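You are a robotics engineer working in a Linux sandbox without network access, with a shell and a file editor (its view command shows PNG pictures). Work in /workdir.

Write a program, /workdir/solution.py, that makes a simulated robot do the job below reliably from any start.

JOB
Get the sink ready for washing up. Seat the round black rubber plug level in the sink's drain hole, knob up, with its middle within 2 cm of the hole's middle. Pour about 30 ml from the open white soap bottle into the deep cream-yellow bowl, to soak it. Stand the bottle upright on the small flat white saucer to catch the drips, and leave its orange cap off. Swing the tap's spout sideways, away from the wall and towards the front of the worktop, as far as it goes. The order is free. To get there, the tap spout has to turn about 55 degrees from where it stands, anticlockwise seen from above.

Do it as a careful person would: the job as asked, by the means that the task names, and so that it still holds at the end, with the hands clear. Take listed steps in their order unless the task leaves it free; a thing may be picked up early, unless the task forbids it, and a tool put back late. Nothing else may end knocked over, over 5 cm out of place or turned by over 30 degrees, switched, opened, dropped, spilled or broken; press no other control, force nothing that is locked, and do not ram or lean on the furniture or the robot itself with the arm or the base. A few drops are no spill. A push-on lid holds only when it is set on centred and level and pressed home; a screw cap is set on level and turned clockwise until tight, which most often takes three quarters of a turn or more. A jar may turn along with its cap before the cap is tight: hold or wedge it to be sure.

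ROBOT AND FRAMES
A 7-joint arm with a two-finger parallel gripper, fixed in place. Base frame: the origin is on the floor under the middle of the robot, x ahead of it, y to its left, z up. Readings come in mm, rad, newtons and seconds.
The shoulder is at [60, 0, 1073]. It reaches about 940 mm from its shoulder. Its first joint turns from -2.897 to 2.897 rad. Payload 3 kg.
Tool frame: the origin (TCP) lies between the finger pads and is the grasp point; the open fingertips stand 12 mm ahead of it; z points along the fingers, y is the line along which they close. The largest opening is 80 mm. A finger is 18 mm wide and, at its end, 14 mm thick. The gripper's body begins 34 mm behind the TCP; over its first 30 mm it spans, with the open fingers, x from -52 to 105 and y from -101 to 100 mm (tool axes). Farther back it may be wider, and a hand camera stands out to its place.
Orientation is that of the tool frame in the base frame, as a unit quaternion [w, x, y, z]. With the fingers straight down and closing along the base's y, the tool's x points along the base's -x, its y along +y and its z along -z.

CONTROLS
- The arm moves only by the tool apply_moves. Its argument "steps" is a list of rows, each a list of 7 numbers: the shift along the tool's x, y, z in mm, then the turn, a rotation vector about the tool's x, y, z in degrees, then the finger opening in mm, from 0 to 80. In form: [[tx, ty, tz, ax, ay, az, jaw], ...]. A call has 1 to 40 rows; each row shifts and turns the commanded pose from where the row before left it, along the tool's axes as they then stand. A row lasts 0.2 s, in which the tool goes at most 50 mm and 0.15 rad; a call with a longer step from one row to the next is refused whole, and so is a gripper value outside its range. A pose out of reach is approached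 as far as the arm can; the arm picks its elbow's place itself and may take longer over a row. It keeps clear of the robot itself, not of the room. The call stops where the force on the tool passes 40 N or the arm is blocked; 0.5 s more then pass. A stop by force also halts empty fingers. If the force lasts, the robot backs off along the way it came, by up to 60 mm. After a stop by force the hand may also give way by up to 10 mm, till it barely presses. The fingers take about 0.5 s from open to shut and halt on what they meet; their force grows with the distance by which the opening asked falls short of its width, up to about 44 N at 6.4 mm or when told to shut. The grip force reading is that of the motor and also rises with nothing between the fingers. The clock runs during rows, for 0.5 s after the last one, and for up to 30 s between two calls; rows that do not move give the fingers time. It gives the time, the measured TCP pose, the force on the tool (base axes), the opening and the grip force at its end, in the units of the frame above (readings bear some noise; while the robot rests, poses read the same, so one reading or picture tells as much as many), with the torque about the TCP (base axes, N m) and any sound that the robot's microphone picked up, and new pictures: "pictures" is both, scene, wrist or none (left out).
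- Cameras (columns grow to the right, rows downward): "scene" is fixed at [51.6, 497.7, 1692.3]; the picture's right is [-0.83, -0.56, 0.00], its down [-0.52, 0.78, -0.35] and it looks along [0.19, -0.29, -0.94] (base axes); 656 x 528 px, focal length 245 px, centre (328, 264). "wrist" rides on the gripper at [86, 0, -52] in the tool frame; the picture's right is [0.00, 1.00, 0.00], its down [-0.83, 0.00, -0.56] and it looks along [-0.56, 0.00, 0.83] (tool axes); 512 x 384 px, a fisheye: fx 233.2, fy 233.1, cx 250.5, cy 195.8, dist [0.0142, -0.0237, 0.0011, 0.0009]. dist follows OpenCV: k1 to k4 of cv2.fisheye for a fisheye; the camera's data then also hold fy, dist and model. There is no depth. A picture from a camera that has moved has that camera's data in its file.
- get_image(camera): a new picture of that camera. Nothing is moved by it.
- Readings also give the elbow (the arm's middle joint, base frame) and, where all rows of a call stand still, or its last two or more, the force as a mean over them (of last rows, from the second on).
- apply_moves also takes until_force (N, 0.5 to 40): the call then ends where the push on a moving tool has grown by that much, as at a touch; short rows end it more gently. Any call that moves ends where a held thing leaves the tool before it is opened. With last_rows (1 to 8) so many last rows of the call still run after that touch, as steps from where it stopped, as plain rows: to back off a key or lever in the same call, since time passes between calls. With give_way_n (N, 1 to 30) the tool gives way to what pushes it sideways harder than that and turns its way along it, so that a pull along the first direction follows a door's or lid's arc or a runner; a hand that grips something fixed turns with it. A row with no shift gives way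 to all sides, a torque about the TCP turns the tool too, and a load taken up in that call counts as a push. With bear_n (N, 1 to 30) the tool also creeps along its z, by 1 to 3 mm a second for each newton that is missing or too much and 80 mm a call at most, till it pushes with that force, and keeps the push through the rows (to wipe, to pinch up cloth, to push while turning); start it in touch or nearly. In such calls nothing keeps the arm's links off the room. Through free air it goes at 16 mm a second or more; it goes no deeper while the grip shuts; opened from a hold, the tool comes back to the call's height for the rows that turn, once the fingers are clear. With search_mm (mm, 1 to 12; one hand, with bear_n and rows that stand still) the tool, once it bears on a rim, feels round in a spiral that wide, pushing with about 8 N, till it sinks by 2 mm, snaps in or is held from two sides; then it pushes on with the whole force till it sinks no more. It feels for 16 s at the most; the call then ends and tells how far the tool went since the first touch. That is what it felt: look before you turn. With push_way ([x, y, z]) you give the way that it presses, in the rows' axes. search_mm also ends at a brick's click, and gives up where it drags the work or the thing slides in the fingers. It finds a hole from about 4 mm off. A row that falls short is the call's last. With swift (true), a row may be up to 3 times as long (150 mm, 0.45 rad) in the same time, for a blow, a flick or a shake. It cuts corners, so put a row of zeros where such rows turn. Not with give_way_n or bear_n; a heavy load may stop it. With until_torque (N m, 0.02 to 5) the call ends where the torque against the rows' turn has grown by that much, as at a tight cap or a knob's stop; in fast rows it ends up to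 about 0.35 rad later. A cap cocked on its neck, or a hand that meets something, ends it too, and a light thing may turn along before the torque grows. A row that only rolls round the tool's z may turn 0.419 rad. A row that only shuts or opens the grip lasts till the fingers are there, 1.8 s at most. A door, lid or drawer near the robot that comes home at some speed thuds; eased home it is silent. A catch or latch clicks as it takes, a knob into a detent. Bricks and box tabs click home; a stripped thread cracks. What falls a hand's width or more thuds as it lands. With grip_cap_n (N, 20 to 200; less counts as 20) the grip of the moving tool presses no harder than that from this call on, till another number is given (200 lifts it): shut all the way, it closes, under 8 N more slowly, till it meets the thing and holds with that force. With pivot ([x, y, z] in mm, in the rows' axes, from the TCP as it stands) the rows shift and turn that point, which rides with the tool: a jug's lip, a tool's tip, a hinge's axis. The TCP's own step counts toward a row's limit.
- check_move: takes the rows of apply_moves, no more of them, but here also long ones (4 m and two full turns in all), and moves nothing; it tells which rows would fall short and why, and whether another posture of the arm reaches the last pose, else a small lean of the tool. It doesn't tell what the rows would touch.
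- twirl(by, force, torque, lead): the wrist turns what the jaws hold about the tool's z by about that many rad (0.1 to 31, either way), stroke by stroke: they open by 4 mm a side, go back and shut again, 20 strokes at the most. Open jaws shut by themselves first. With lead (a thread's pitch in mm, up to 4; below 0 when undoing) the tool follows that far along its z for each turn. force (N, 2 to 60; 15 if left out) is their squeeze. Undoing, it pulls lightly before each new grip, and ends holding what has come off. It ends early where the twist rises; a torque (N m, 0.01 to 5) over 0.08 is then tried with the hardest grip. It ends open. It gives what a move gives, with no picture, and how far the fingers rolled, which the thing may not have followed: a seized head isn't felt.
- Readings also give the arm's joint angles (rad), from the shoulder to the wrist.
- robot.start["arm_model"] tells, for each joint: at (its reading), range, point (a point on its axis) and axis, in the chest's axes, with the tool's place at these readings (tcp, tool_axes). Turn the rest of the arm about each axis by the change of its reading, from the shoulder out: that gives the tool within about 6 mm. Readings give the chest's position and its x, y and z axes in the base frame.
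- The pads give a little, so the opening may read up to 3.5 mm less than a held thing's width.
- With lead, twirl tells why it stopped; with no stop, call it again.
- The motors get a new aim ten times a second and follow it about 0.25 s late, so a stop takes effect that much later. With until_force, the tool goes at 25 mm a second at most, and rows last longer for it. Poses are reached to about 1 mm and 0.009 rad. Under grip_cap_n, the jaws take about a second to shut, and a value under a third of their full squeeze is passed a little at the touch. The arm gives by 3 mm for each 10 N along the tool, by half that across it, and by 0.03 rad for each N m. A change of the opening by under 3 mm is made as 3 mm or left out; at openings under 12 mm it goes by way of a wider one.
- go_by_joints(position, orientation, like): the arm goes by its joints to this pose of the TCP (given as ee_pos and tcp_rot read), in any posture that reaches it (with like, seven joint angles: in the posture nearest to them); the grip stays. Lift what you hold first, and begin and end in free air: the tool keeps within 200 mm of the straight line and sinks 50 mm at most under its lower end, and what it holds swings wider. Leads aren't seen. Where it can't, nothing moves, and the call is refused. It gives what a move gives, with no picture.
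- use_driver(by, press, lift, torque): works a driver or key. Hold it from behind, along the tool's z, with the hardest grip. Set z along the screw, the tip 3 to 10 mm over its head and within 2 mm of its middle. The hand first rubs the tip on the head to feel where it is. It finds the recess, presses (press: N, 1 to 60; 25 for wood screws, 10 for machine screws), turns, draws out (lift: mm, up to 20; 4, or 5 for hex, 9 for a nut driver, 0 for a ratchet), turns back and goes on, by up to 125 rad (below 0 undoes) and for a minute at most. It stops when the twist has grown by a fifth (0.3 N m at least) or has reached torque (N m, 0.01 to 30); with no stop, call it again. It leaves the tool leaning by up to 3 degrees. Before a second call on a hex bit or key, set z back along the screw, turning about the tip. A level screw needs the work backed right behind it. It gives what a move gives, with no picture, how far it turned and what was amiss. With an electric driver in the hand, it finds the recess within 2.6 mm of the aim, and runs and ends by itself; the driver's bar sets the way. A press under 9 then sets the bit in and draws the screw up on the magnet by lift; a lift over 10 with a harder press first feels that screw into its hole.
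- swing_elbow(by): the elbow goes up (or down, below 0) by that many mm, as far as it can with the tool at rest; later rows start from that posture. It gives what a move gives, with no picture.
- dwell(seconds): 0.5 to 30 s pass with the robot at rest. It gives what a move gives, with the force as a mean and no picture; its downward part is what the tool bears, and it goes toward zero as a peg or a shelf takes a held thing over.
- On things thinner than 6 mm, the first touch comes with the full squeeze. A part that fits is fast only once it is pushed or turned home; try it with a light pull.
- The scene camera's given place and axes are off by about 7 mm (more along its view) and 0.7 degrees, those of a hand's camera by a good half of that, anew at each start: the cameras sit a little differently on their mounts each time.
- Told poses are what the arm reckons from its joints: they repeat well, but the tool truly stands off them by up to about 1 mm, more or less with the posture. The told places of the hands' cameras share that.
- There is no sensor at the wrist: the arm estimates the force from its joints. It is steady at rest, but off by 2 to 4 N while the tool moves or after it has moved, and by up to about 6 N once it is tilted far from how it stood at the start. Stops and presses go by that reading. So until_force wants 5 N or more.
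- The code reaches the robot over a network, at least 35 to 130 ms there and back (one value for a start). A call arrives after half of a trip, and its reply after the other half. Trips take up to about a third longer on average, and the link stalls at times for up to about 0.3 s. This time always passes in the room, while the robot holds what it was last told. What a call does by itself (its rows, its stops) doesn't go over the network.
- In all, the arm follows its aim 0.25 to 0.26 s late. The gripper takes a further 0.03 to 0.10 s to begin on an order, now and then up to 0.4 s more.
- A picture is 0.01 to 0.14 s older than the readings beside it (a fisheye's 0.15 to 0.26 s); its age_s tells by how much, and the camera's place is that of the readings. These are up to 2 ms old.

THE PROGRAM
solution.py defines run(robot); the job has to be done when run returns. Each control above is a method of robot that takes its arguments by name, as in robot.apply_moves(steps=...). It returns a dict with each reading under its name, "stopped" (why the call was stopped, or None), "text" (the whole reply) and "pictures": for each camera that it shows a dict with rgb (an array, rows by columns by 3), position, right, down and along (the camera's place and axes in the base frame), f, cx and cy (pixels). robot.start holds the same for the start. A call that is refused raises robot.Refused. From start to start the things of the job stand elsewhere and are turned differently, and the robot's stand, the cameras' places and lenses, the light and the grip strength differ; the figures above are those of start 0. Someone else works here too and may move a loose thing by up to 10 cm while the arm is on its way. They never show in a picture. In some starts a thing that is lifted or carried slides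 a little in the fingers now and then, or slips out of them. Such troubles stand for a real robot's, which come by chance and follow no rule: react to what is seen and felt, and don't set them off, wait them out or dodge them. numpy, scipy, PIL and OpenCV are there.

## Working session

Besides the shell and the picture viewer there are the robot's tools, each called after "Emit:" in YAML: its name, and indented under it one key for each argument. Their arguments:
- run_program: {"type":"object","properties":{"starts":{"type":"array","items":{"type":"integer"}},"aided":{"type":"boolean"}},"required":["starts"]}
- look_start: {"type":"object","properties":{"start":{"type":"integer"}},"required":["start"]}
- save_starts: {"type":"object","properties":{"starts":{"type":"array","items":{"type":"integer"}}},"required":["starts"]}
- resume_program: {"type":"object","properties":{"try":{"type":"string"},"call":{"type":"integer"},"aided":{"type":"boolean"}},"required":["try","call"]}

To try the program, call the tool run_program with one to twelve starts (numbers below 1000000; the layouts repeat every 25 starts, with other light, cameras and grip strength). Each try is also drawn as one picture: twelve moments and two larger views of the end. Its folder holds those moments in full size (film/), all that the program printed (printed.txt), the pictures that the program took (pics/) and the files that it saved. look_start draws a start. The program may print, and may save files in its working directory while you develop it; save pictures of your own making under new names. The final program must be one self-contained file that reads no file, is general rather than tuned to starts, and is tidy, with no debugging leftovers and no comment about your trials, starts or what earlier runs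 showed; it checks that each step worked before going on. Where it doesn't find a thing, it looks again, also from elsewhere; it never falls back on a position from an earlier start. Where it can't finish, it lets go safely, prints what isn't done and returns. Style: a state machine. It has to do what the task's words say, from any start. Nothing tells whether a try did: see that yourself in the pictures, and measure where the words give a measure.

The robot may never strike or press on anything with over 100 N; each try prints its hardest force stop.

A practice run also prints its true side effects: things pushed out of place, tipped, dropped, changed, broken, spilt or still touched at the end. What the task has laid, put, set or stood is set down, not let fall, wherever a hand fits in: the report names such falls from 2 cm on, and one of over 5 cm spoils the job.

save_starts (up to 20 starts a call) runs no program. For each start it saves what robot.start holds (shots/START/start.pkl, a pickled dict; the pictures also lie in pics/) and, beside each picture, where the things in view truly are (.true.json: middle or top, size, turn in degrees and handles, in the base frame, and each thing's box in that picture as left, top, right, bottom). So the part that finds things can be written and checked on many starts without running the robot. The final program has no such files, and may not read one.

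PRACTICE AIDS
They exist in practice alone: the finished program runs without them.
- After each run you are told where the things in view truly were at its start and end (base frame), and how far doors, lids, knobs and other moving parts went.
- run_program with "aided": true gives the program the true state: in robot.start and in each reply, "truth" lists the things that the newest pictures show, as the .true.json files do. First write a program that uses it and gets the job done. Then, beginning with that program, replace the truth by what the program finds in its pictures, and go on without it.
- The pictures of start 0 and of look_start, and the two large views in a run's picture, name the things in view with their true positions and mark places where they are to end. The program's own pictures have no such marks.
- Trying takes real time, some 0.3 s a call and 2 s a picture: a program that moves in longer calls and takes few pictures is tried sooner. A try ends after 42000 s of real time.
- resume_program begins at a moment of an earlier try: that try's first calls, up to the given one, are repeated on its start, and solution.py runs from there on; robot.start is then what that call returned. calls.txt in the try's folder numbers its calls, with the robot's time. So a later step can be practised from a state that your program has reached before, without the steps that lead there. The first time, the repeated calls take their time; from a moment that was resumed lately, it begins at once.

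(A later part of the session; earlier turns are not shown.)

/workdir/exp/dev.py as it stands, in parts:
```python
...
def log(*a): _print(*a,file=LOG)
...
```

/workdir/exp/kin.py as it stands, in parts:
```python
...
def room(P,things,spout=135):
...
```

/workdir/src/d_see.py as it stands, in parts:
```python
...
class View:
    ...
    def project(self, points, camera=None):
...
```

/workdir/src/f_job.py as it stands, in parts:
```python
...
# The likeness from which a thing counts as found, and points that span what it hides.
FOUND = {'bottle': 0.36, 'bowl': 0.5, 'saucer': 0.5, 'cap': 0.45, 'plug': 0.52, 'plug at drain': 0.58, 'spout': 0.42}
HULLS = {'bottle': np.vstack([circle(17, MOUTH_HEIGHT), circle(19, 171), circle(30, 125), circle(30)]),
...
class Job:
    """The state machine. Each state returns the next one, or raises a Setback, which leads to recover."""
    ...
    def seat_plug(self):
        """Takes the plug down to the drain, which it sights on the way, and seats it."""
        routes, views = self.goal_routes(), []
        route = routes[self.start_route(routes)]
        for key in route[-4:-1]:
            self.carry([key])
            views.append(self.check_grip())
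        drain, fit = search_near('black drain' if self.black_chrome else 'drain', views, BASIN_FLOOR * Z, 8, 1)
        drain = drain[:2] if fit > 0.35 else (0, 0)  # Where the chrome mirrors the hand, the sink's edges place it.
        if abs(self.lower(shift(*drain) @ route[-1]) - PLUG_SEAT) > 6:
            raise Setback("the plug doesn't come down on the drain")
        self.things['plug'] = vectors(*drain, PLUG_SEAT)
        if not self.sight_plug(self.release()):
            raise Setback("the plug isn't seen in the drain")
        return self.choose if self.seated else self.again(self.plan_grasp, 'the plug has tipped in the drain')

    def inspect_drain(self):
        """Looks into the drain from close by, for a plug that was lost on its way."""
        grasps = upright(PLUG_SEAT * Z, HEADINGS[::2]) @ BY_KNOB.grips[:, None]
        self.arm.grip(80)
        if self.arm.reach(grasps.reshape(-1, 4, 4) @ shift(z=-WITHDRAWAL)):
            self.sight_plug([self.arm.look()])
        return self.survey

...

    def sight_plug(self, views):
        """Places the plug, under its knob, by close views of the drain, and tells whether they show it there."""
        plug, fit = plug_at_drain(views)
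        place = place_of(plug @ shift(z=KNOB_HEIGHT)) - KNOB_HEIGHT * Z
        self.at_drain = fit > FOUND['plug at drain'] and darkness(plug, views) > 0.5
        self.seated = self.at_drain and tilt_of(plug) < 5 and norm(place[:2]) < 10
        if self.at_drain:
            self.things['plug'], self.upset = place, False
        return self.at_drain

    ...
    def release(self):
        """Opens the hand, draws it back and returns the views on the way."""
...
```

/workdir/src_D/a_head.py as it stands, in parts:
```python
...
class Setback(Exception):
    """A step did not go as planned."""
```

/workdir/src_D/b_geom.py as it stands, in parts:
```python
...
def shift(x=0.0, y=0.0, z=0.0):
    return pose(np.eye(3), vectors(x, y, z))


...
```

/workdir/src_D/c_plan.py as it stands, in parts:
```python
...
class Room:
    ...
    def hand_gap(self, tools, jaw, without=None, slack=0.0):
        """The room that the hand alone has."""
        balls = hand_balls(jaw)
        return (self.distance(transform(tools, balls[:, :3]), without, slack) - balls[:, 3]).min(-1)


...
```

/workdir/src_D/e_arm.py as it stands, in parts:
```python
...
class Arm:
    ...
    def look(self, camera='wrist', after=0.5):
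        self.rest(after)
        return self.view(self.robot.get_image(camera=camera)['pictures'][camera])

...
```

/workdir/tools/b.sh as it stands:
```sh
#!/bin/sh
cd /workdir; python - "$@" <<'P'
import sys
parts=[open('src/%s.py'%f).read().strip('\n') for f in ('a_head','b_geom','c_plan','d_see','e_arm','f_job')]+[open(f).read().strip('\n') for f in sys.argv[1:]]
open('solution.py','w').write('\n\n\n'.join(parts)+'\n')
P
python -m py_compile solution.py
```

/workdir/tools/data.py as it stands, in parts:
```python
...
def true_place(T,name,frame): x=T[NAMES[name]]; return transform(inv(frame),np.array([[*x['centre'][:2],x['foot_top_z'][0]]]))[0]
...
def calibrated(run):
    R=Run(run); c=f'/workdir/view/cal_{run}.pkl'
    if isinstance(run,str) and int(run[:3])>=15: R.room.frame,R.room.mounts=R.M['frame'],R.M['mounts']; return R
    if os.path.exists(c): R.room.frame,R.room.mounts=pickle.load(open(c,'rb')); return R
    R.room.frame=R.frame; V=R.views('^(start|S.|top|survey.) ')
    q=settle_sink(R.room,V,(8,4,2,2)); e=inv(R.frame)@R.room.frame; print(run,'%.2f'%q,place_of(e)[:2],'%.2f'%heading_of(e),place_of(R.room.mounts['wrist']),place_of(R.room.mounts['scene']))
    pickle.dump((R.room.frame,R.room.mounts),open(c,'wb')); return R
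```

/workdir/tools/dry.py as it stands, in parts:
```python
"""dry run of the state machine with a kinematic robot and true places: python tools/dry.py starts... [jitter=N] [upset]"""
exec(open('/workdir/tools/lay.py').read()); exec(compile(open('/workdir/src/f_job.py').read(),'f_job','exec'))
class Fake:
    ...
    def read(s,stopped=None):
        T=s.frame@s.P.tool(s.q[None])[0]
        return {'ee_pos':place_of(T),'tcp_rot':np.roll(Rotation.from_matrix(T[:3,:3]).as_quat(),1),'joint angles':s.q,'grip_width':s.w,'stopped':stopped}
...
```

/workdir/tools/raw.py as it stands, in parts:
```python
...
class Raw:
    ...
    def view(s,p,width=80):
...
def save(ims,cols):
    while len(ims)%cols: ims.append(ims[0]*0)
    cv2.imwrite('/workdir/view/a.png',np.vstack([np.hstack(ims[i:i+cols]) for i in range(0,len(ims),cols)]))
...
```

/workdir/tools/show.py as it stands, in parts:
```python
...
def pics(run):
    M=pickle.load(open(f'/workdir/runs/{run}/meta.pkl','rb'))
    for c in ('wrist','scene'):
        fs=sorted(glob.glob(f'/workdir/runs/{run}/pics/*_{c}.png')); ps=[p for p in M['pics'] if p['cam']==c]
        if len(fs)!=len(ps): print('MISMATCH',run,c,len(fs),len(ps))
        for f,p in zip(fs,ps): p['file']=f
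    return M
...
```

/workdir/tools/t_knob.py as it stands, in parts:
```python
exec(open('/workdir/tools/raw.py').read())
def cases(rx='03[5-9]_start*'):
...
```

```bash
cd /workdir && export OMP_NUM_THREADS=1 OPENBLAS_NUM_THREADS=1 && python - <<'P'
p='src/f_job.py'; s=open(p).read()
s=s.replace(" 'plug at drain': 0.58,","")
s=s.replace("self.sight_plug(self.release()):","self.sight_plug(self.release(), 0.45):")
s=s.replace("self.sight_plug([self.arm.look()])","self.sight_plug([self.arm.look()], 0.58)")
s=s.replace("def sight_plug(self, views):","def sight_plug(self, views, least_fit):").replace("fit > FOUND['plug at drain']","fit > least_fit")
open(p,'w').write(s)
P
cat > exp/x_insp.py <<'P'
OFF=[]
_lower2=Job.lower
def lower2(self,over):
    if OFF and self.name=='plug' and over[2,3]<800:
        d=np.array(OFF.pop())
        if self.room.hand_gap((shift(*d)@over@self.grip)[None],44,'plug',99)[0]<10: d=-d
        log('OFFSET',d); _lower2(self,shift(*d)@over); raise Setback('forced')
    return _lower2(self,over)
Job.lower=lower2
def before(job):
    job.order=['plug','spout']; rng=np.random.default_rng(int(abs(job.robot.start['pictures']['scene']['position'][0])*10))
    for r in rng.permutation([9,22,35,50])[:2]:
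        a=rng.uniform(0,6.28); OFF.append((r*np.cos(a),r*np.sin(a)))
P
tools/b.sh exp/dev.py exp/x_insp.py; (python tools/dry.py 0 1 2 3 4 5 6 7 8 9 10 11 basin > /tmp/a.txt &  python tools/dry.py 12 13 14 15 16 17 18 19 20 21 22 23 24 basin > /tmp/b.txt; wait); cat /tmp/a.txt /tmp/b.txt | cut -c1-230
```

```text
0 BODY 14 RIM 13 RIM 45 KNOB 29 | {'joints': (47, 'close_in'), 'rows': (5, 'close_in')} far -370 t 260 cpu 32 | plan_grasp: no grasp of the plug is in reach All done.
1 BODY 14 RIM 21 RIM 13 KNOB 12 | {'joints': (50, 'close_in'), 'rows': (7, 'move_clear')} far -320 t 228 cpu 25 | All done.
2 BODY 14 RIM 6 RIM 68 KNOB 13 | {'joints': (42, 'swing_spout'), 'rows': (2, 'close_in')} far -267 t 268 cpu 29 | plan_grasp: no grasp of the plug is in reach All done.
3 BODY 14 RIM 36 RIM 32 KNOB 17 | {'joints': (49, 'close_in'), 'rows': (-4, 'move_clear')} far -172 t 247 cpu 21 | All done.
4 NECK 16 BODY 14 RIM 9 RIM 22 KNOB 8 | {'rows': (11, 'move_clear'), 'joints': (45, 'swing_spout')} far -259 t 267 cpu 36 | plan_grasp: no grasp of the plug is in reach All done.
5 BODY 14 RIM 14 | {'joints': (41, 'survey'), 'rows': (7, 'move_clear')} far -422 t 186 cpu 17 | plan_grasp: no grasp of the plug is in reach plan_grasp: no grasp of the plug is in reach All done.
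6 BODY 14 RIM 8 RIM 20 KNOB 7 | {'joints': (42, 'survey'), 'rows': (11, 'move_clear')} far -208 t 250 cpu 35 | plan_grasp: no grasp of the plug is in reach All done.
7 BODY 14 RIM 28 RIM 13 KNOB 8 | {'joints': (47, 'close_in'), 'rows': (7, 'move_clear')} far -417 t 230 cpu 23 | All done.
8 BODY 14 RIM 32 RIM 60 KNOB 16 | {'joints': (43, 'close_in'), 'rows': (3, 'grasp')} far -184 t 230 cpu 20 | All done.
9 BODY 14 RIM 10 RIM 20 KNOB 7 | {'joints': (51, 'swing_spout'), 'rows': (11, 'move_clear')} far -265 t 263 cpu 29 | plan_grasp: no grasp of the plug is in reach All done.
10 BODY 14 RIM 14 | {'joints': (28, 'recover'), 'rows': (16, 'move_clear')} far -326 t 192 cpu 15 | plan_grasp: no grasp of the plug is in reach plan_grasp: no grasp of the plug is in reach All done.
11 BODY 14 RIM 19 RIM 21 KNOB 8 | {'joints': (47, 'close_in'), 'rows': (7, 'move_clear')} far -178 t 216 cpu 26 | All done.
12 BODY 14 RIM 11 RIM 23 KNOB 7 | {'joints': (42, 'swing_spout'), 'rows': (11, 'move_clear')} far -197 t 240 cpu 22 | plan_grasp: no grasp of the plug is in reach All done.
13 NECK 19 BODY 14 RIM 8 | {'rows': (20, 'close_in'), 'joints': (25, 'recover')} far -231 t 205 cpu 32 | plan_grasp: no grasp of the plug is in reach plan_grasp: no grasp of the plug is in reach All done.
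14 BODY 14 RIM 11 RIM 26 KNOB 18 | {'joints': (41, 'close_in'), 'rows': (4, 'seat_plug')} far -201 t 249 cpu 31 | plan_grasp: no grasp of the plug is in reach All done.
15 BODY 14 RIM 55 RIM 5 KNOB 18 | {'joints': (40, 'close_in'), 'rows': (3, 'close_in')} far -183 t 239 cpu 28 | All done.
16 BODY 14 RIM 11 RIM 21 KNOB 7 | {'joints': (42, 'swing_spout'), 'rows': (7, 'move_clear')} far -200 t 234 cpu 35 | plan_grasp: no grasp of the plug is in reach All done.
17 BODY 14 RIM 15 RIM 23 KNOB 8 | {'joints': (49, 'close_in'), 'rows': (11, 'move_clear')} far -520 t 270 cpu 24 | plan_grasp: no grasp of the plug is in reach All done.
18 BODY 14 RIM 35 RIM 5 KNOB 7 | {'joints': (51, 'close_in'), 'rows': (3, 'close_in')} far -348 t 224 cpu 36 | All done.
19 BODY 14 RIM 16 RIM 26 KNOB 7 | {'joints': (45, 'close_in'), 'rows': (-4, 'move_clear')} far -255 t 247 cpu 26 | All done.
20 NECK 11 BODY 14 RIM 65 | {'rows': (-4, 'move_clear'), 'joints': (41, 'close_in')} far -370 t 216 cpu 19 | plan_grasp: no grasp of the plug is in reach All done.
21 BODY 14 RIM 9 RIM 19 KNOB 6 | {'joints': (49, 'close_in'), 'rows': (12, 'move_clear')} far -206 t 240 cpu 39 | plan_grasp: no grasp of the plug is in reach All done.
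22 BODY 14 RIM 31 RIM 6 KNOB 12 | {'joints': (40, 'close_in'), 'rows': (7, 'move_clear')} far -170 t 230 cpu 35 | All done.
23 BODY 14 RIM 45 RIM 5 KNOB 7 | {'joints': (40, 'close_in'), 'rows': (7, 'move_clear')} far -214 t 230 cpu 34 | All done.
24 BODY 14 RIM 34 RIM 23 KNOB 12 | {'joints': (45, 'close_in'), 'rows': (-4, 'move_clear')} far -170 t 243 cpu 35 | All done.
```

Emit:
run_program:
  starts: [35,102,224,3,108,117]
  aided: true

```text
start 35: the program ran to its end; ended at 732 s after 360 calls; force stops 0; side effects: sink plug tipped; sink plug was dropped, not set down; picture: runs/037_start35/film.png
truly, at the start (base frame, mm): sink plug middle [284.0, 414.0, 915.0], turned 125.0 degrees; kitchen sink bowl top [153.0, 679.0, 749.0], turned -135.0 degrees; dish soap bottle middle [542.0, 508.0, 996.0], turned 103.0 degrees; yellow cereal bowl middle [458.0, 317.0, 932.0], turned -63.0 degrees; saucer middle [591.0, 52.0, 912.0], turned -26.0 degrees; tap spout middle [324.0, 678.0, 1085.0], turned to 20.0 degrees (shut -10.0, open 75.0)
truly, at the end (base frame, mm): sink plug middle [82.0, 677.0, 762.0], turned -94.0 degrees; kitchen sink bowl top [153.0, 679.0, 749.0], turned -135.0 degrees; dish soap bottle middle [542.0, 508.0, 996.0], turned 103.0 degrees; yellow cereal bowl middle [458.0, 317.0, 932.0], turned -63.0 degrees; saucer middle [591.0, 52.0, 912.0], turned -26.0 degrees; tap spout middle [357.0, 615.0, 1085.0], turned to 75.0 degrees (shut -10.0, open 75.0); kitchen tap lever middle [395.0, 607.0, 1000.0], turned to -0.0 degrees (shut 0.0, open 28.0); lid middle [608.0, 424.0, 910.0], turned -135.0 degrees
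truly, parts that move: tap spout turns from -10 (shut) to 75 (open) degrees: 20 at the start, 19.9 to 75 on the way, 75 at the end; kitchen tap lever turns from 0 (shut) to 28 (open) degrees: -0 at the start, -0 to -0 on the way, -0 at the end; sink cupboard door turns from 0 (shut) to 95 (open) degrees: 0 at the start, 0 to 0 on the way, 0 at the end; kettle lid turns from 0 (shut) to 80 (open) degrees: -0 at the start, -0 to -0 on the way, -0 at the end; dishwasher program dial turns from 0 (shut) to 240 (open) degrees: 0 at the start, 0 to 0 on the way, 0 at the end
seat_plug: forced
seat_plug: forced
plan_grasp: no grasp of the plug is in reach
grasp: the fingers have shut to 0 mm, which is not on the plug
seat_plug: stopped in row 12: the held thing left the tool; the commanded pose is now the measured one
close_in: stopped in row 5: the force on the tool changed by as much as was asked; the commanded pose now lies
Not done: seating the plug

start 102: the program ran to its end; ended at 597 s after 306 calls; force stops 0; side effects: none; picture: runs/037_start102/film.png
truly, at the start (base frame, mm): sink plug middle [432.0, 532.0, 915.0], turned 61.0 degrees; kitchen sink bowl top [223.0, 679.0, 749.0], turned -135.0 degrees; dish soap bottle middle [573.0, 521.0, 996.0], turned 51.0 degrees; yellow cereal bowl middle [431.0, 303.0, 932.0], turned 162.0 degrees; saucer middle [669.0, 33.0, 912.0], turned 152.0 degrees; tap spout middle [395.0, 678.0, 1085.0], turned to 20.0 degrees (shut -10.0, open 75.0)
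truly, at the end (base frame, mm): sink plug middle [219.0, 703.0, 771.0], turned -147.0 degrees; kitchen sink bowl top [223.0, 679.0, 749.0], turned -135.0 degrees; dish soap bottle middle [573.0, 521.0, 996.0], turned 51.0 degrees; yellow cereal bowl middle [431.0, 303.0, 932.0], turned 162.0 degrees; saucer middle [669.0, 33.0, 912.0], turned 152.0 degrees; tap spout middle [427.0, 615.0, 1085.0], turned to 75.0 degrees (shut -10.0, open 75.0); kitchen tap lever middle [465.0, 607.0, 1000.0], turned to -0.0 degrees (shut 0.0, open 28.0); lid middle [679.0, 424.0, 910.0], turned -135.0 degrees
truly, parts that move: tap spout turns from -10 (shut) to 75 (open) degrees: 20 at the start, 19.2 to 75 on the way, 75 at the end; kitchen tap lever turns from 0 (shut) to 28 (open) degrees: -0 at the start, -0 to -0 on the way, -0 at the end; kettle lid turns from 0 (shut) to 80 (open) degrees: -0 at the start, -0 to -0 on the way, -0 at the end
seat_plug: forced
seat_plug: forced
Not done: seating the plug

start 224: the program ran to its end; ended at 540 s after 299 calls; force stops 0; side effects: none; picture: runs/037_start224/film.png
truly, at the start (base frame, mm): sink plug middle [407.0, 307.0, 915.0], turned 176.0 degrees; kitchen sink bowl top [223.0, 608.0, 749.0], turned -135.0 degrees; dish soap bottle middle [585.0, 453.0, 996.0], turned -120.0 degrees; yellow cereal bowl middle [576.0, 274.0, 932.0], turned -124.0 degrees; saucer middle [733.0, -123.0, 912.0], turned 147.0 degrees; tap spout middle [395.0, 608.0, 1085.0], turned to 20.0 degrees (shut -10.0, open 75.0)
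truly, at the end (base frame, mm): sink plug middle [224.0, 608.0, 776.0], turned 160.0 degrees; kitchen sink bowl top [223.0, 608.0, 749.0], turned -135.0 degrees; dish soap bottle middle [585.0, 453.0, 996.0], turned -120.0 degrees; yellow cereal bowl middle [576.0, 274.0, 932.0], turned -124.0 degrees; saucer middle [733.0, -123.0, 912.0], turned 147.0 degrees; tap spout middle [427.0, 545.0, 1085.0], turned to 75.0 degrees (shut -10.0, open 75.0); kitchen tap lever middle [465.0, 537.0, 1000.0], turned to -0.0 degrees (shut 0.0, open 28.0); lid middle [679.0, 354.0, 910.0], turned -135.0 degrees
truly, parts that move: tap spout turns from -10 (shut) to 75 (open) degrees: 20 at the start, 20 to 75 on the way, 75 at the end; kitchen tap lever turns from 0 (shut) to 28 (open) degrees: -0 at the start, -0 to -0 on the way, -0 at the end; kettle lid turns from 0 (shut) to 80 (open) degrees: -0 at the start, -0 to -0 on the way, -0 at the end
seat_plug: forced
seat_plug: forced
plan_grasp: no grasp of the plug is in reach
All done.

start 3: the program ran to its end; ended at 637 s after 347 calls; force stops 0; side effects: none; picture: runs/037_start3/film.png
truly, at the start (base frame, mm): sink plug middle [559.0, -175.0, 915.0], turned -135.0 degrees; kitchen sink bowl top [638.0, 122.0, 749.0], turned -180.0 degrees; dish soap bottle middle [693.0, -360.0, 996.0], turned -51.0 degrees; yellow cereal bowl middle [550.0, -370.0, 932.0], turned 180.0 degrees; saucer middle [516.0, -793.0, 912.0], turned -122.0 degrees; tap spout middle [759.0, 1.0, 1085.0], turned to 20.0 degrees (shut -10.0, open 75.0)
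truly, at the end (base frame, mm): sink plug middle [637.0, 123.0, 777.0], turned 0.0 degrees; kitchen sink bowl top [638.0, 122.0, 749.0], turned -180.0 degrees; dish soap bottle middle [693.0, -360.0, 996.0], turned -51.0 degrees; yellow cereal bowl middle [550.0, -370.0, 932.0], turned 180.0 degrees; saucer middle [516.0, -793.0, 912.0], turned -122.0 degrees; tap spout middle [737.0, -67.0, 1085.0], turned to 75.0 degrees (shut -10.0, open 75.0); kitchen tap lever middle [758.0, -100.0, 1000.0], turned to -0.0 degrees (shut 0.0, open 28.0); lid middle [780.0, -380.0, 910.0], turned -180.0 degrees
truly, parts that move: tap spout turns from -10 (shut) to 75 (open) degrees: 20 at the start, 19.3 to 75 on the way, 75 at the end; kitchen tap lever turns from 0 (shut) to 28 (open) degrees: -0 at the start, -0 to -0 on the way, -0 at the end; kettle lid turns from 0 (shut) to 80 (open) degrees: -0 at the start, -0 to -0 on the way, -0 at the end
Once more: the plug has been moved.
seat_plug: forced
seat_plug: forced
close_in: stopped in row 5: the force on the tool changed by as much as was asked; the commanded pose now lies
move_clear: the plug has slipped
All done.

start 108: the program ran to its end; ended at 521 s after 327 calls; force stops 0; side effects: none; picture: runs/037_start108/film.png
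truly, at the start (base frame, mm): sink plug middle [660.0, 424.0, 915.0], turned -76.0 degrees; kitchen sink bowl top [435.0, 537.0, 749.0], turned -135.0 degrees; dish soap bottle middle [759.0, 316.0, 996.0], turned -5.0 degrees; yellow cereal bowl middle [645.0, 231.0, 932.0], turned 48.0 degrees; saucer middle [831.0, -3.0, 912.0], turned 131.0 degrees; tap spout middle [607.0, 537.0, 1085.0], turned to 20.0 degrees (shut -10.0, open 75.0)
truly, at the end (base frame, mm): sink plug middle [436.0, 537.0, 776.0], turned -52.0 degrees; kitchen sink bowl top [435.0, 537.0, 749.0], turned -135.0 degrees; dish soap bottle middle [759.0, 316.0, 996.0], turned -5.0 degrees; yellow cereal bowl middle [645.0, 231.0, 932.0], turned 48.0 degrees; saucer middle [831.0, -3.0, 912.0], turned 131.0 degrees; tap spout middle [639.0, 474.0, 1085.0], turned to 75.0 degrees (shut -10.0, open 75.0); kitchen tap lever middle [677.0, 466.0, 1000.0], turned to -0.0 degrees (shut 0.0, open 28.0); lid middle [891.0, 283.0, 910.0], turned -135.0 degrees
truly, parts that move: tap spout turns from -10 (shut) to 75 (open) degrees: 20 at the start, 19.7 to 75 on the way, 75 at the end; kitchen tap lever turns from 0 (shut) to 28 (open) degrees: -0 at the start, -0 to -0 on the way, -0 at the end; kettle lid turns from 0 (shut) to 80 (open) degrees: -0 at the start, -0 to -0 on the way, -0 at the end
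Once more: the plug has been moved.
seat_plug: forced
seat_plug: forced
All done.

start 117: the program ran to its end; ended at 722 s after 339 calls; force stops 0; side effects: sink plug tipped; sink plug was dropped, not set down; picture: runs/037_start117/film.png
truly, at the start (base frame, mm): sink plug middle [537.0, 161.0, 915.0], turned 173.0 degrees; kitchen sink bowl top [588.0, 472.0, 749.0], turned -180.0 degrees; dish soap bottle middle [662.0, 117.0, 996.0], turned 30.0 degrees; yellow cereal bowl middle [524.0, -6.0, 932.0], turned 96.0 degrees; saucer middle [517.0, -386.0, 912.0], turned -26.0 degrees; tap spout middle [709.0, 351.0, 1085.0], turned to 20.0 degrees (shut -10.0, open 75.0)
truly, at the end (base frame, mm): sink plug middle [593.0, 582.0, 766.0], turned -122.0 degrees; kitchen sink bowl top [588.0, 472.0, 749.0], turned -180.0 degrees; dish soap bottle middle [662.0, 117.0, 996.0], turned 30.0 degrees; yellow cereal bowl middle [524.0, -6.0, 932.0], turned 96.0 degrees; saucer middle [517.0, -386.0, 912.0], turned -26.0 degrees; tap spout middle [687.0, 283.0, 1085.0], turned to 75.0 degrees (shut -10.0, open 75.0); kitchen tap lever middle [708.0, 250.0, 1000.0], turned to -0.0 degrees (shut 0.0, open 28.0); lid middle [730.0, -30.0, 910.0], turned -180.0 degrees
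truly, parts that move: tap spout turns from -10 (shut) to 75 (open) degrees: 20 at the start, 20 to 75 on the way, 75 at the end; kitchen tap lever turns from 0 (shut) to 28 (open) degrees: -0 at the start, -0 to -0 on the way, -0 at the end; dishwasher program dial turns from 0 (shut) to 240 (open) degrees: 0 at the start, 0 to 0 on the way, 0 at the end; kettle lid turns from 0 (shut) to 80 (open) degrees: -0 at the start, -0 to -0 on the way, -0 at the end
Once more: the plug has been moved.
seat_plug: forced
close_in: stopped in row 5: the force on the tool changed by as much as was asked; the commanded pose now lies
seat_plug: forced
move_clear: stopped in row 22: the held thing left the tool; the commanded pose is now the measured one
plan_grasp: no grasp of the plug is in reach
plan_grasp: no grasp of the plug is in reach
Not done: seating the plug
```

```bash
cd /workdir; for s in 35 102 3 117; do echo == $s; grep -E "plug_at_drain|OFFSET|PRINT|^PLAN|TOUCH|grasp apply2" runs/037_start$s/log.txt | sed 's/np.float64//g' | cut -c1-130 | uniq | head -44; done
```

```text
== 35
PLAN BY_KNOB -135.0 11.3 [ 0.2  0.  -1. ] roll -1.0
32 grasp apply2 t 56.4 p [ -96.7 -278.4  925.7] z [-12 -13 -99] F [-0.6 -0.6  1.2] w 19.2 36.7   
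34 grasp apply2 t 58.5 p [ -95.9 -278.3  940.3] z [-12 -13 -99] F [-0.4  0.1 -0.7] w 19.2 37.6   
OFFSET [-22.    1.4]
TOUCH plug 763.2 true [-29.3   0.8 751. ]
PRINT seat_plug: forced
   plug_at_drain [-27.7   1.2 770.8] tilt 16 0.71 dark 0.87 true [-30.    1.5 745. ] 15
PLAN BY_KNOB -37.5 14.9 [ 0.  0. -1.] roll 1.0
89 grasp apply2 t 184.8 p [-31.1   1.4 780.8] z [   0    0 -100] F [ 0.8 -2.  -0.1] w 20.1 37.9   
91 grasp apply2 t 186.9 p [-31.2   1.2 795.3] z [   0    0 -100] F [ 0.1 -0.3 -1.9] w 20.1 37.5   
TOUCH plug 908.5 true [ -80.8 -226.2  900. ]
PLAN BY_KNOB 127.5 8.7 [ 0.2  0.  -1. ] roll 1.0
128 grasp apply2 t 238.5 p [ -85.3 -225.2  925.8] z [-11  14 -98] F [ 0.2 -0.9  0.3] w 19.8 36.9   
130 grasp apply2 t 240.5 p [ -85.6 -225.2  939.8] z [-11  14 -98] F [ 0.8 -1.7 -1.6] w 19.8 36.2   
OFFSET [34.   8.3]
TOUCH plug 762.3 true [ 32.9   7.9 761. ]
PRINT seat_plug: forced
   plug_at_drain [ 34.1   9.9 769.7] tilt 14 0.64 dark 1.03 true [ 33.6   8.6 746. ] 13
PLAN BY_KNOB 127.5 8.7 [ 0.2  0.  -1. ] roll 1.0
PRINT plan_grasp: no grasp of the plug is in reach
   plug_at_drain [ 34.1   9.9 769.7] tilt 14 0.65 dark 1.00 true [ 33.6   8.6 746. ] 13
PLAN BY_KNOB 157.5 6.1 [ 0.2  0.  -1. ] roll -1.0
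218 grasp apply2 t 444.5 p [ 36.8  11.2 780.4] z [-16   6 -98] F [ 0.1 -1.1  0. ] w 0.0 28.5   
PRINT grasp: the fingers have shut to 0 mm, which is not on the plug
   plug_at_drain [  9.7 -13.9 772.9] tilt 21 0.50 dark 1.96 true [ 44.9  79.3 749. ] 0
PLAN BY_KNOB 60.0 13.5 [ 0.2  0.  -1. ] roll 1.0
253 grasp apply2 t 531.1 p [ 43.6  79.1 772.7] z [  9  15 -99] F [ 1.1 -1.1  0.9] w 19.6 37.0   
255 grasp apply2 t 533.1 p [ 43.6  79.2 786.2] z [  9  15 -99] F [ 0.4 -2.2 -2.5] w 19.6 37.0   
TOUCH plug 902.6 true [-107.7 -229.   902. ]
PLAN BY_KNOB -30.0 6.3 [ 0.  0. -1.] roll 1.0
293 grasp apply2 t 582.3 p [-105.7 -228.5  925.5] z [   0    0 -100] F [ 0.1 -0.4  0.7] w 19.2 36.5   
295 grasp apply2 t 584.3 p [-105.8 -228.6  940.1] z [   0    0 -100] F [-0.3  0.7 -1.2] w 19.2 36.4   
PRINT seat_plug: stopped in row 12: the held thing left the tool; the commanded pose is now the measured one
   plug_at_drain [  9.  -12.  773.4] tilt 22 0.53 dark 2.02 true [-51.9  48.9 749. ] 180
PLAN BY_KNOB 142.5 9.2 [ 0.3  0.  -0.9] roll -1.0
PRINT close_in: stopped in row 5: the force on the tool changed by as much as was asked; the commanded pose now lies on the row's 
   plug_at_drain [ 12.1 -13.4 772.6] tilt 20 0.50 dark 1.82 true [-51.9  48.9 749. ] 180
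PRINT Not done: seating the plug
== 102
PLAN BY_KNOB_ASLANT -45.0 8.2 [ 0.7  0.  -0.7] roll -1.0
33 grasp apply2 t 58.7 p [  40.8 -250.   927.1] z [ 50 -50 -71] F [-0.6  1.2 -1.6] w 19.7 39.9   
35 grasp apply2 t 60.9 p [  41.4 -250.5  941.2] z [ 50 -50 -71] F [-0.9 -0.2 -1.5] w 19.4 39.5   
TOUCH plug 902.1 true [ -82.5 -253.   902. ]
PLAN BY_KNOB -67.5 6.9 [ 0.2  0.  -1. ] roll 1.0
69 grasp apply2 t 109.9 p [ -78.8 -254.7  925.6] z [  7 -16 -99] F [-0.3 -0.   0.9] w 19.7 40.1   
71 grasp apply2 t 112.1 p [ -79.  -254.6  940. ] z [  7 -16 -99] F [-1.1 -0.1  0.3] w 19.7 39.3   
OFFSET [-3.7 49.9]
TOUCH plug 749.7 true [ -4.2  51.9 749. ]
PRINT seat_plug: forced
   plug_at_drain [ -1.   51.  762.5] tilt 0 0.69 dark 0.96 true [ -4.2  51.9 749. ] 1
PLAN BY_KNOB -112.5 12.4 [ 0.2  0.  -1. ] roll -1.0
128 grasp apply2 t 219.7 p [ -1.3  51.2 772.8] z [ -7 -16 -98] F [-1.1  1.1  0.7] w 19.7 39.7   
130 grasp apply2 t 221.9 p [ -0.5  51.2 786.4] z [ -7 -16 -98] F [-1.5 -0.1  0.3] w 19.7 39.9   
TOUCH plug 901.9 true [ -83.2 -224.   902. ]
PLAN BY_KNOB -45.0 11.0 [ 0.2  0.  -1. ] roll 1.0
168 grasp apply2 t 283.2 p [ -79.1 -224.2  925.7] z [ 12 -13 -98] F [-0.4 -0.1 -0.6] w 19.1 39.8   
170 grasp apply2 t 285.3 p [ -79.4 -224.2  939.6] z [ 12 -12 -98] F [-0.7 -0.  -1.9] w 19.1 40.0   
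OFFSET [12.2 18.3]
TOUCH plug 763.9 true [ 11.4  19.3 763. ]
PRINT seat_plug: forced
   plug_at_drain [ 18.4  21.8 770.7] tilt 16 0.75 dark 1.09 true [ 12.8  22.2 747. ] 16
PRINT Not done: seating the plug
== 3
PLAN BY_KNOB -52.5 6.8 [ 0.2  0.  -1. ] roll 1.0
PRINT Once more: the plug has been moved.
PLAN BY_KNOB -105.0 10.0 [ 0.2  0.  -1. ] roll 1.0
51 grasp apply2 t 79.5 p [ -44.3 -343.3  925.6] z [ -5 -17 -98] F [ 1.2 -0.6  0.4] w 19.2 26.6   
53 grasp apply2 t 81.5 p [ -44.2 -343.2  939.8] z [ -5 -17 -98] F [ 0.5  0.6 -1.5] w 19.2 26.3   
OFFSET [-24.8  43.4]
TOUCH plug 748.2 true [-24.4  42.7 749. ]
PRINT seat_plug: forced
   plug_at_drain [-23.   44.  762.5] tilt 0 0.74 dark 1.35 true [-24.4  42.7 749. ] 1
PLAN BY_KNOB -45.0 10.4 [ 0.  0. -1.] roll 1.0
110 grasp apply2 t 187.7 p [-23.2  44.  773.4] z [   0    0 -100] F [ 0.5 -0.1 -0.3] w 19.5 25.4   
112 grasp apply2 t 189.7 p [-23.   44.  787.1] z [   0    0 -100] F [ 1.8  1.4 -1.1] w 19.5 25.8   
TOUCH plug 900.5 true [ -79.  -230.2  902. ]
PLAN BY_KNOB 22.5 6.9 [ 0.2  0.  -1. ] roll 1.0
148 grasp apply2 t 240.0 p [ -80.3 -226.4  925.9] z [ 16   7 -98] F [0.1 0.5 0.9] w 19.2 25.8   
150 grasp apply2 t 242.0 p [ -79.7 -227.6  940. ] z [ 16   7 -98] F [-0.8  1.  -0.2] w 19.5 26.1   
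OFFSET [18.5 29.7]
TOUCH plug 760.9 true [ 18.6  29.6 761. ]
PRINT seat_plug: forced
   plug_at_drain [ 19.6  31.6 769.5] tilt 13 0.73 dark 1.32 true [ 17.6  29.6 747. ] 13
PLAN BY_KNOB -52.5 23.4 [ 0.2  0.  -1. ] roll 1.0
PRINT close_in: stopped in row 5: the force on the tool changed by as much as was asked; the commanded pose now lies on the row's 
   plug_at_drain [ 19.8  28.7 769.8] tilt 14 0.70 dark 1.24 true [ 18.6  29.6 747. ] 13
PLAN BY_KNOB -45.0 21.7 [ 0.2  0.  -1. ] roll 1.0
238 grasp apply2 t 453.3 p [ 21.4  31.  781.6] z [ 12 -12 -98] F [-0.3  0.9  4.8] w 20.1 26.0   
240 grasp apply2 t 455.2 p [ 21.2  29.7 793.9] z [ 12 -12 -98] F [ 0.9 -1.3  0. ] w 20.1 26.2   
PRINT move_clear: the plug has slipped
   plug_at_drain [-13.1   8.7 773.2] tilt 21 0.46 dark 0.33 true [ -93.1 -244.2  902. ] 0
PLAN BY_KNOB 60.0 6.9 [ 0.2  0.  -1. ] roll 1.0
291 grasp apply2 t 554.4 p [ -95.2 -242.   926. ] z [  9  15 -99] F [-0.4  0.8 -0.4] w 19.5 26.1   
293 grasp apply2 t 556.4 p [ -95.2 -242.   939.5] z [  8  15 -99] F [-1.  -0.3 -1.3] w 19.5 26.4   
TOUCH plug 761.9 true [ -0.5   0.6 763. ]
   plug_at_drain [  1.    2.  776.5] tilt 0 0.69 dark 1.23 true [ -0.5   0.6 763. ] 0
PRINT All done.
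== 117
PLAN BY_KNOB -45.0 12.0 [ 0.2  0.  -1. ] roll 1.0
PRINT Once more: the plug has been moved.
PLAN BY_KNOB -60.0 19.0 [ 0.2  0.  -1. ] roll -1.0
58 grasp apply2 t 99.1 p [ -57.8 -364.8  926. ] z [  9 -14 -99] F [ 1.3 -0.1  2. ] w 19.8 36.9   
60 grasp apply2 t 101.3 p [ -56.9 -364.8  940.1] z [  9 -14 -99] F [-0.2  1.5  0.1] w 19.8 37.0   
OFFSET [2.  8.8]
TOUCH plug 763.0 true [  3.3  10.3 763. ]
PRINT seat_plug: forced
   plug_at_drain [  3.   14.9 773.4] tilt 22 0.70 dark 1.21 true [  3.2  15.3 746. ] 23
PLAN BY_KNOB -97.5 21.9 [ 0.2  0.  -1. ] roll -1.0
PRINT close_in: stopped in row 5: the force on the tool changed by as much as was asked; the commanded pose now lies on the row's 
   plug_at_drain [  2.9  15.8 773.1] tilt 21 0.71 dark 1.39 true [  4.2  16.3 746. ] 22
PLAN BY_KNOB -45.0 13.4 [ 0.2  0.  -1. ] roll 1.0
156 grasp apply2 t 328.2 p [  3.   19.  783.4] z [ 13 -13 -98] F [0.2 0.9 0.1] w 20.2 37.1   
158 grasp apply2 t 330.5 p [  3.   19.  797.5] z [ 13 -13 -98] F [ 0.6  0.4 -0.3] w 20.2 36.8   
TOUCH plug 903.0 true [ -80.7 -230.7  899. ]
PLAN BY_KNOB 127.5 7.2 [ 0.2  0.  -1. ] roll 1.0
194 grasp apply2 t 384.6 p [ -81.3 -228.2  926.4] z [-10  14 -98] F [ 1.6 -0.9  1.6] w 19.2 36.9   
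196 grasp apply2 t 386.8 p [ -81.4 -228.4  939.6] z [-10  14 -98] F [-0.8  0.3 -2.4] w 19.2 37.2   
OFFSET [-21.    6.6]
TOUCH plug 762.2 true [-19.7   6.3 762. ]
PRINT seat_plug: forced
   plug_at_drain [-18.1   7.7 772.3] tilt 19 0.76 dark 1.04 true [-18.7   6.3 746. ] 18
PLAN BY_KNOB -45.0 9.1 [ 0.2  0.  -1. ] roll 1.0
252 grasp apply2 t 516.8 p [-22.    9.  781.7] z [ 12 -12 -98] F [1.1 1.2 0. ] w 19.5 37.1   
254 grasp apply2 t 519.2 p [-21.6   9.1 796.1] z [ 12 -12 -98] F [0.6 3.4 0. ] w 18.9 36.3   
PRINT move_clear: stopped in row 22: the held thing left the tool; the commanded pose is now the measured one
   plug_at_drain [  7.2  14.4 773.1] tilt 21 0.48 dark 0.06 true [  6.2 111.3 730. ] 143
PLAN BY_KNOB -45.0 9.1 [ 0.2  0.  -1. ] roll 1.0
PRINT plan_grasp: no grasp of the plug is in reach
   plug_at_drain [ -2.    0.  776.5] tilt 0 0.46 dark 0.13 true [  6.2 111.3 730. ] 143
PLAN BY_KNOB -45.0 9.1 [ 0.2  0.  -1. ] roll 1.0
PRINT plan_grasp: no grasp of the plug is in reach
   plug_at_drain [ 12.3 -12.3 772.8] tilt 20 0.48 dark 0.64 true [  6.2 111.3 730. ] 143
PRINT Not done: seating the plug
```

```bash
cd /workdir && for s in 117 3 35; do echo == $s; grep -B4 -A1 "close_in apply.*STOP" runs/037_start$s/log.txt | cut -c1-125; done; echo; grep -B7 -A2 "^218 grasp" runs/037_start35/log.txt | cut -c1-125; echo; grep -A8 "^254 grasp" runs/037_start117/log.txt | cut -c1-150;  echo; grep -A12 "^295 grasp" runs/037_start35/log.txt | cut -c1-150; echo; grep -A12 "^240 grasp" runs/037_start3/log.txt | cut -c1-150
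```

```text
== 117
116 close_in apply12 t 229.7 p [  6.7  32.  926.3] z [ -2 -17 -98] F [-0.7  0.8  1.3] w 43.8 0.0   
117 close_in apply2 t 230.7 p [  6.3  32.  896.8] z [ -2 -17 -98] F [-2.3  1.8  2.5] w 43.8 0.0   
118 close_in apply3 t 231.9 p [  4.7  25.5 856.1] z [ -2 -17 -99] F [-0.1  2.4  0.7] w 43.8 0.2   
119 close_in apply2 t 232.9 p [  4.9  19.  827.1] z [ -2 -17 -98] F [0.6 0.3 1.2] w 43.8 0.0   
120 close_in apply5 t 236.1 p [  3.3  11.8 781. ] z [ -2 -17 -98] F [-0.6 -0.8  2.9] w 43.8 0.4   STOP stopped in row 5: the 
CPU close_in 1.6
== 3
200 close_in apply12 t 359.5 p [  3.1  43.9 925.7] z [ 11 -13 -99] F [-0.6  1.4 -0.2] w 44.0 0.0   
201 close_in apply2 t 360.4 p [  2.8  43.1 897. ] z [ 10 -14 -98] F [-0.9 -0.3  0.6] w 44.0 0.0   
202 close_in apply4 t 361.8 p [  7.4  37.8 856.4] z [ 11 -14 -98] F [-0.2  1.9  0.8] w 44.0 0.0   
203 close_in apply3 t 362.9 p [ 10.6  33.5 827.6] z [ 10 -14 -99] F [0.8 1.8 0.4] w 44.0 0.1   
204 close_in apply5 t 365.9 p [ 15.   27.2 780.9] z [ 10 -14 -98] F [-0.8  0.7  1.4] w 44.0 0.0   STOP stopped in row 5: the 
CPU close_in 0.3
== 35
331 close_in apply12 t 672.0 p [-12.   32.2 921.5] z [-27  21 -94] F [ 0.8 -0.1  0.3] w 44.1 0.0   
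332 close_in apply2 t 673.0 p [-11.5  31.5 890.4] z [-27  21 -94] F [ 0.3 -0.4  0.9] w 44.1 0.1   
333 close_in apply2 t 674.0 p [-21.5  39.8 852.6] z [-27  21 -94] F [0.1 0.1 0.4] w 44.1 0.1   
334 close_in apply2 t 675.0 p [-31.   46.6 824.6] z [-27  21 -94] F [ 0.8 -0.1  0.2] w 44.1 0.1   
335 close_in apply5 t 677.7 p [-39.5  54.3 790.4] z [-28  20 -94] F [ 0.4 -0.6  0.8] w 44.1 0.1   STOP stopped in row 5: the 
CPU close_in 0.3

213 close_in apply12 t 437.2 p [ 56.6   1.4 933.3] z [-16   7 -98] F [ 0.4 -0.1  0.2] w 44.5 0.1   
214 close_in apply2 t 438.2 p [ 57.    2.4 903.8] z [-16   7 -98] F [ 0.1 -0.2  1.8] w 44.5 0.0   
215 close_in apply3 t 439.5 p [ 49.9   5.1 862.7] z [-16   7 -99] F [ 1.6 -1.6  0.4] w 44.5 0.1   
216 close_in apply2 t 440.5 p [ 45.2   5.8 834.1] z [-16   7 -98] F [ 0.8 -1.2  0.2] w 44.5 0.0   
217 close_in apply5 t 443.3 p [ 36.7  11.2 780.4] z [-16   6 -98] F [ 0.1 -1.2  0. ] w 44.5 0.1   
CPU close_in 0.3
STATE grasp plug
218 grasp apply2 t 444.5 p [ 36.8  11.2 780.4] z [-16   6 -98] F [ 0.1 -1.1  0. ] w 0.0 28.5   
CPU grasp 0.0
PRINT grasp: the fingers have shut to 0 mm, which is not on the plug

254 grasp apply2 t 519.2 p [-21.6   9.1 796.1] z [ 12 -12 -98] F [0.6 3.4 0. ] w 18.9 36.3   
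256 grasp get_i0 t 520.3 p [-21.6   9.1 796.1] z [ 12 -12 -98] F [0.3 3.2 0. ] w 18.9 37.1  pic52 
CPU grasp 0.0
STATE move_clear plug
257 move_clear apply8 t 523.7 p [-21.5   9.1 938.7] z [ 12 -13 -98] F [ 1.1 -0.8 -0.5] w 18.9 36.8   
259 move_clear get_i0 t 524.9 p [-21.3   9.2 939. ] z [ 12 -13 -98] F [ 0.8 -0.7 -0.7] w 18.9 36.8  pic53 
   held_grip plug [ 2.5  1.  -8.5] piv -0.0 0.43
260 move_clear apply30 t 529.8 p [ -61.8 -160.4  944.1] z [  3  17 -98] F [ 0.1  0.9 -0.3] w 0.0 25.8   STOP stopped in row 22: the held thing left th
CPU move_clear 1.1

295 grasp apply2 t 584.3 p [-105.8 -228.6  940.1] z [   0    0 -100] F [-0.3  0.7 -1.2] w 19.2 36.4   
297 grasp get_i0 t 585.4 p [-105.8 -228.6  939.9] z [   0    0 -100] F [-0.1  0.8 -1.4] w 19.2 37.3  pic61 
CPU grasp 0.0
STATE seat_plug plug
298 seat_plug apply2 t 586.6 p [-110.5 -239.9  941.5] z [   0    0 -100] F [ 0.7 -0.3 -0.3] w 19.2 36.8   
300 seat_plug get_i0 t 587.7 p [-110.5 -239.5  941.5] z [   0    0 -100] F [ 0.6 -0.4 -0.3] w 19.2 37.3  pic62 
301 seat_plug apply14 t 590.7 p [-109.5  -86.4  942.2] z [   0    0 -100] F [ 1.2 -1.8 -0.5] w 0.0 28.0   STOP stopped in row 12: the held thing left 
CPU seat_plug 0.2
PRINT seat_plug: stopped in row 12: the held thing left the tool; the commanded pose is now the measured one
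STATE recover plug
303 recover apply2 t 593.5 p [-109.6  -86.7  942.1] z [   0    0 -100] F [ 1.  -1.6 -0.4] w 44.3 0.1   
304 recover apply10 t 603.4 p [-110.   -86.5 1171.9] z [   0    0 -100] F [ 0.6 -0.8 -0.8] w 44.3 0.0   
CPU recover 0.1

240 grasp apply2 t 455.2 p [ 21.2  29.7 793.9] z [ 12 -12 -98] F [ 0.9 -1.3  0. ] w 20.1 26.2   
242 grasp get_i0 t 456.3 p [ 21.3  29.8 794.4] z [ 12 -12 -98] F [ 0.8 -1.3  0.8] w 20.1 26.1  pic53 
CPU grasp 0.0
STATE move_clear plug
243 move_clear apply12 t 460.1 p [  20.8   30.  1053.3] z [ 12 -13 -98] F [ 1.3 -0.1 -0.4] w 19.8 26.3   
245 move_clear get_i0 t 461.1 p [  21.    30.2 1053.3] z [ 12 -12 -98] F [ 1.1 -0.  -0.3] w 19.8 25.9  pic54 
   held_grip plug [ 0.9  1.  -4.6] piv -0.0 0.69
246 move_clear apply26 t 467.0 p [ -81.9 -229.  1058.6] z [  9  15 -98] F [-1.  -0.3 -0.2] w 15.8 25.9   
248 move_clear get_i0 t 468.0 p [ -81.6 -229.  1058.5] z [  9  15 -98] F [ 0.1 -0.2 -0.7] w 15.8 25.6  pic55 
CPU move_clear 0.9
PRINT move_clear: the plug has slipped
STATE recover plug
250 recover apply40 t 476.2 p [ -81.3 -229.   935.5] z [  9  15 -98] F [-1.4 -0.1  0.6] w 0.0 17.5   STOP stopped in row 32: the held thing left the t
```

```bash
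cd /workdir && export OMP_NUM_THREADS=1 OPENBLAS_NUM_THREADS=1 && cat exp/x_resume.py; sed -n '/^301 seat_plug/,$p' runs/037_start35/log.txt | grep -E "search plug|get_i0" | awk '/get_i0/{print $1,$2,$NF; next}{print}' | cut -c1-70 | grep -v " 902\. *\] 0.[0-4]" | head -44; cat > /tmp/v.py <<'P'
exec(open('/workdir/tools/raw.py').read())
ims=[]
for run in ('037_start35','037_start117'):
    R=calibrated(run); t=true_place(R.pics[-1]['T'],'plug',R.room.frame)
    k=[i for i,p in enumerate(R.pics) if p['tag']=='inspect_drain'][-1]
    for p in R.pics[k:k+5]:
        v=R.view(p); c=v.project(t[None]+15*Z)[0]; n=140 if p['tag']=='inspect_drain' else 70
        im=cv2.resize(cv2.getRectSubPix(v.lens['rgb'][...,::-1].copy(),(n,n),(float(c[0]),float(c[1]))),(280,280),interpolation=cv2.INTER_CUBIC); cv2.putText(im,'%s/%d'%(run[9:],p['n']),(2,12),0,.45,(0,0,255),1); ims.append(im)
save(ims,5)
P
python /tmp/v.py
```

```text
AM={'at': [0.51644, -0.35622, 0.06597, 1.83748, 0.02321, 1.65998, 0.58015], 'range': [[-2.86234, 2.86234], [-1.72788, 1.72788], [-2.86234, 2.86234], [0.10472, 3.03687], [-2.86234, 2.86234], [-0.57596, 3.12414], [-3.64774, 2.07694]], 'point': [[60.0, 0.0, 0.0], [60.0, 0.0, 0.0], [-35.8, -54.4, 296.2], [28.6, -11.6, 324.9], [341.3, 195.7, 441.1], [341.3, 195.7, 441.1], [414.8, 244.0, 334.0]], 'axis': [[0.0, 0.0, 1.0], [-0.4938, 0.8696, 0.0], [-0.3032, -0.1722, 0.9372], [-0.5465, 0.8371, -0.023], [0.8329, 0.5462, 0.0887], [-0.5484, 0.8362, 0.0001], [-0.0004, -0.0001, -1.0]], 'slides': [False, False, False, False, False, False, False], 'tcp': [414.8, 244.0, 234.0], 'tool_axes': [[-1.0, -0.0003, 0.0004], [-0.0003, 1.0, -0.0001], [-0.0004, -0.0001, -1.0]]}
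_spy_init=Spy.__init__
def spy_init(s,robot):
    start=dict(robot.start); log('keys',list(start),list(start.get('pictures') or {}))
    start.setdefault('arm_model',AM)
    start['pictures']={c:robot.get_image(camera=c)['pictures'][c] for c in ('scene','wrist')}
    class R:
        Refused=robot.Refused
        def __getattr__(self,n): return start if n=='start' else getattr(robot,n)
    _spy_init(s,R())
Spy.__init__=spy_init
def before(job): job.poured=True
310 inspect_drain pic63
315 survey pic64
319 survey pic65
323 survey pic66
325 survey pic67
   search plug 4 [ 140.9 -504.7  902. ] 0.51 true [-51.9  48.9 749. ]
   search plug 4 [-45.2  57.7 749. ] 0.77 true [-51.9  48.9 749. ]
345 inspect_drain pic68
350 survey pic69
354 survey pic70
358 survey pic71
360 survey pic72
   search plug 4 [-45.2  58.6 749. ] 0.77 true [-51.9  48.9 749. ]
```

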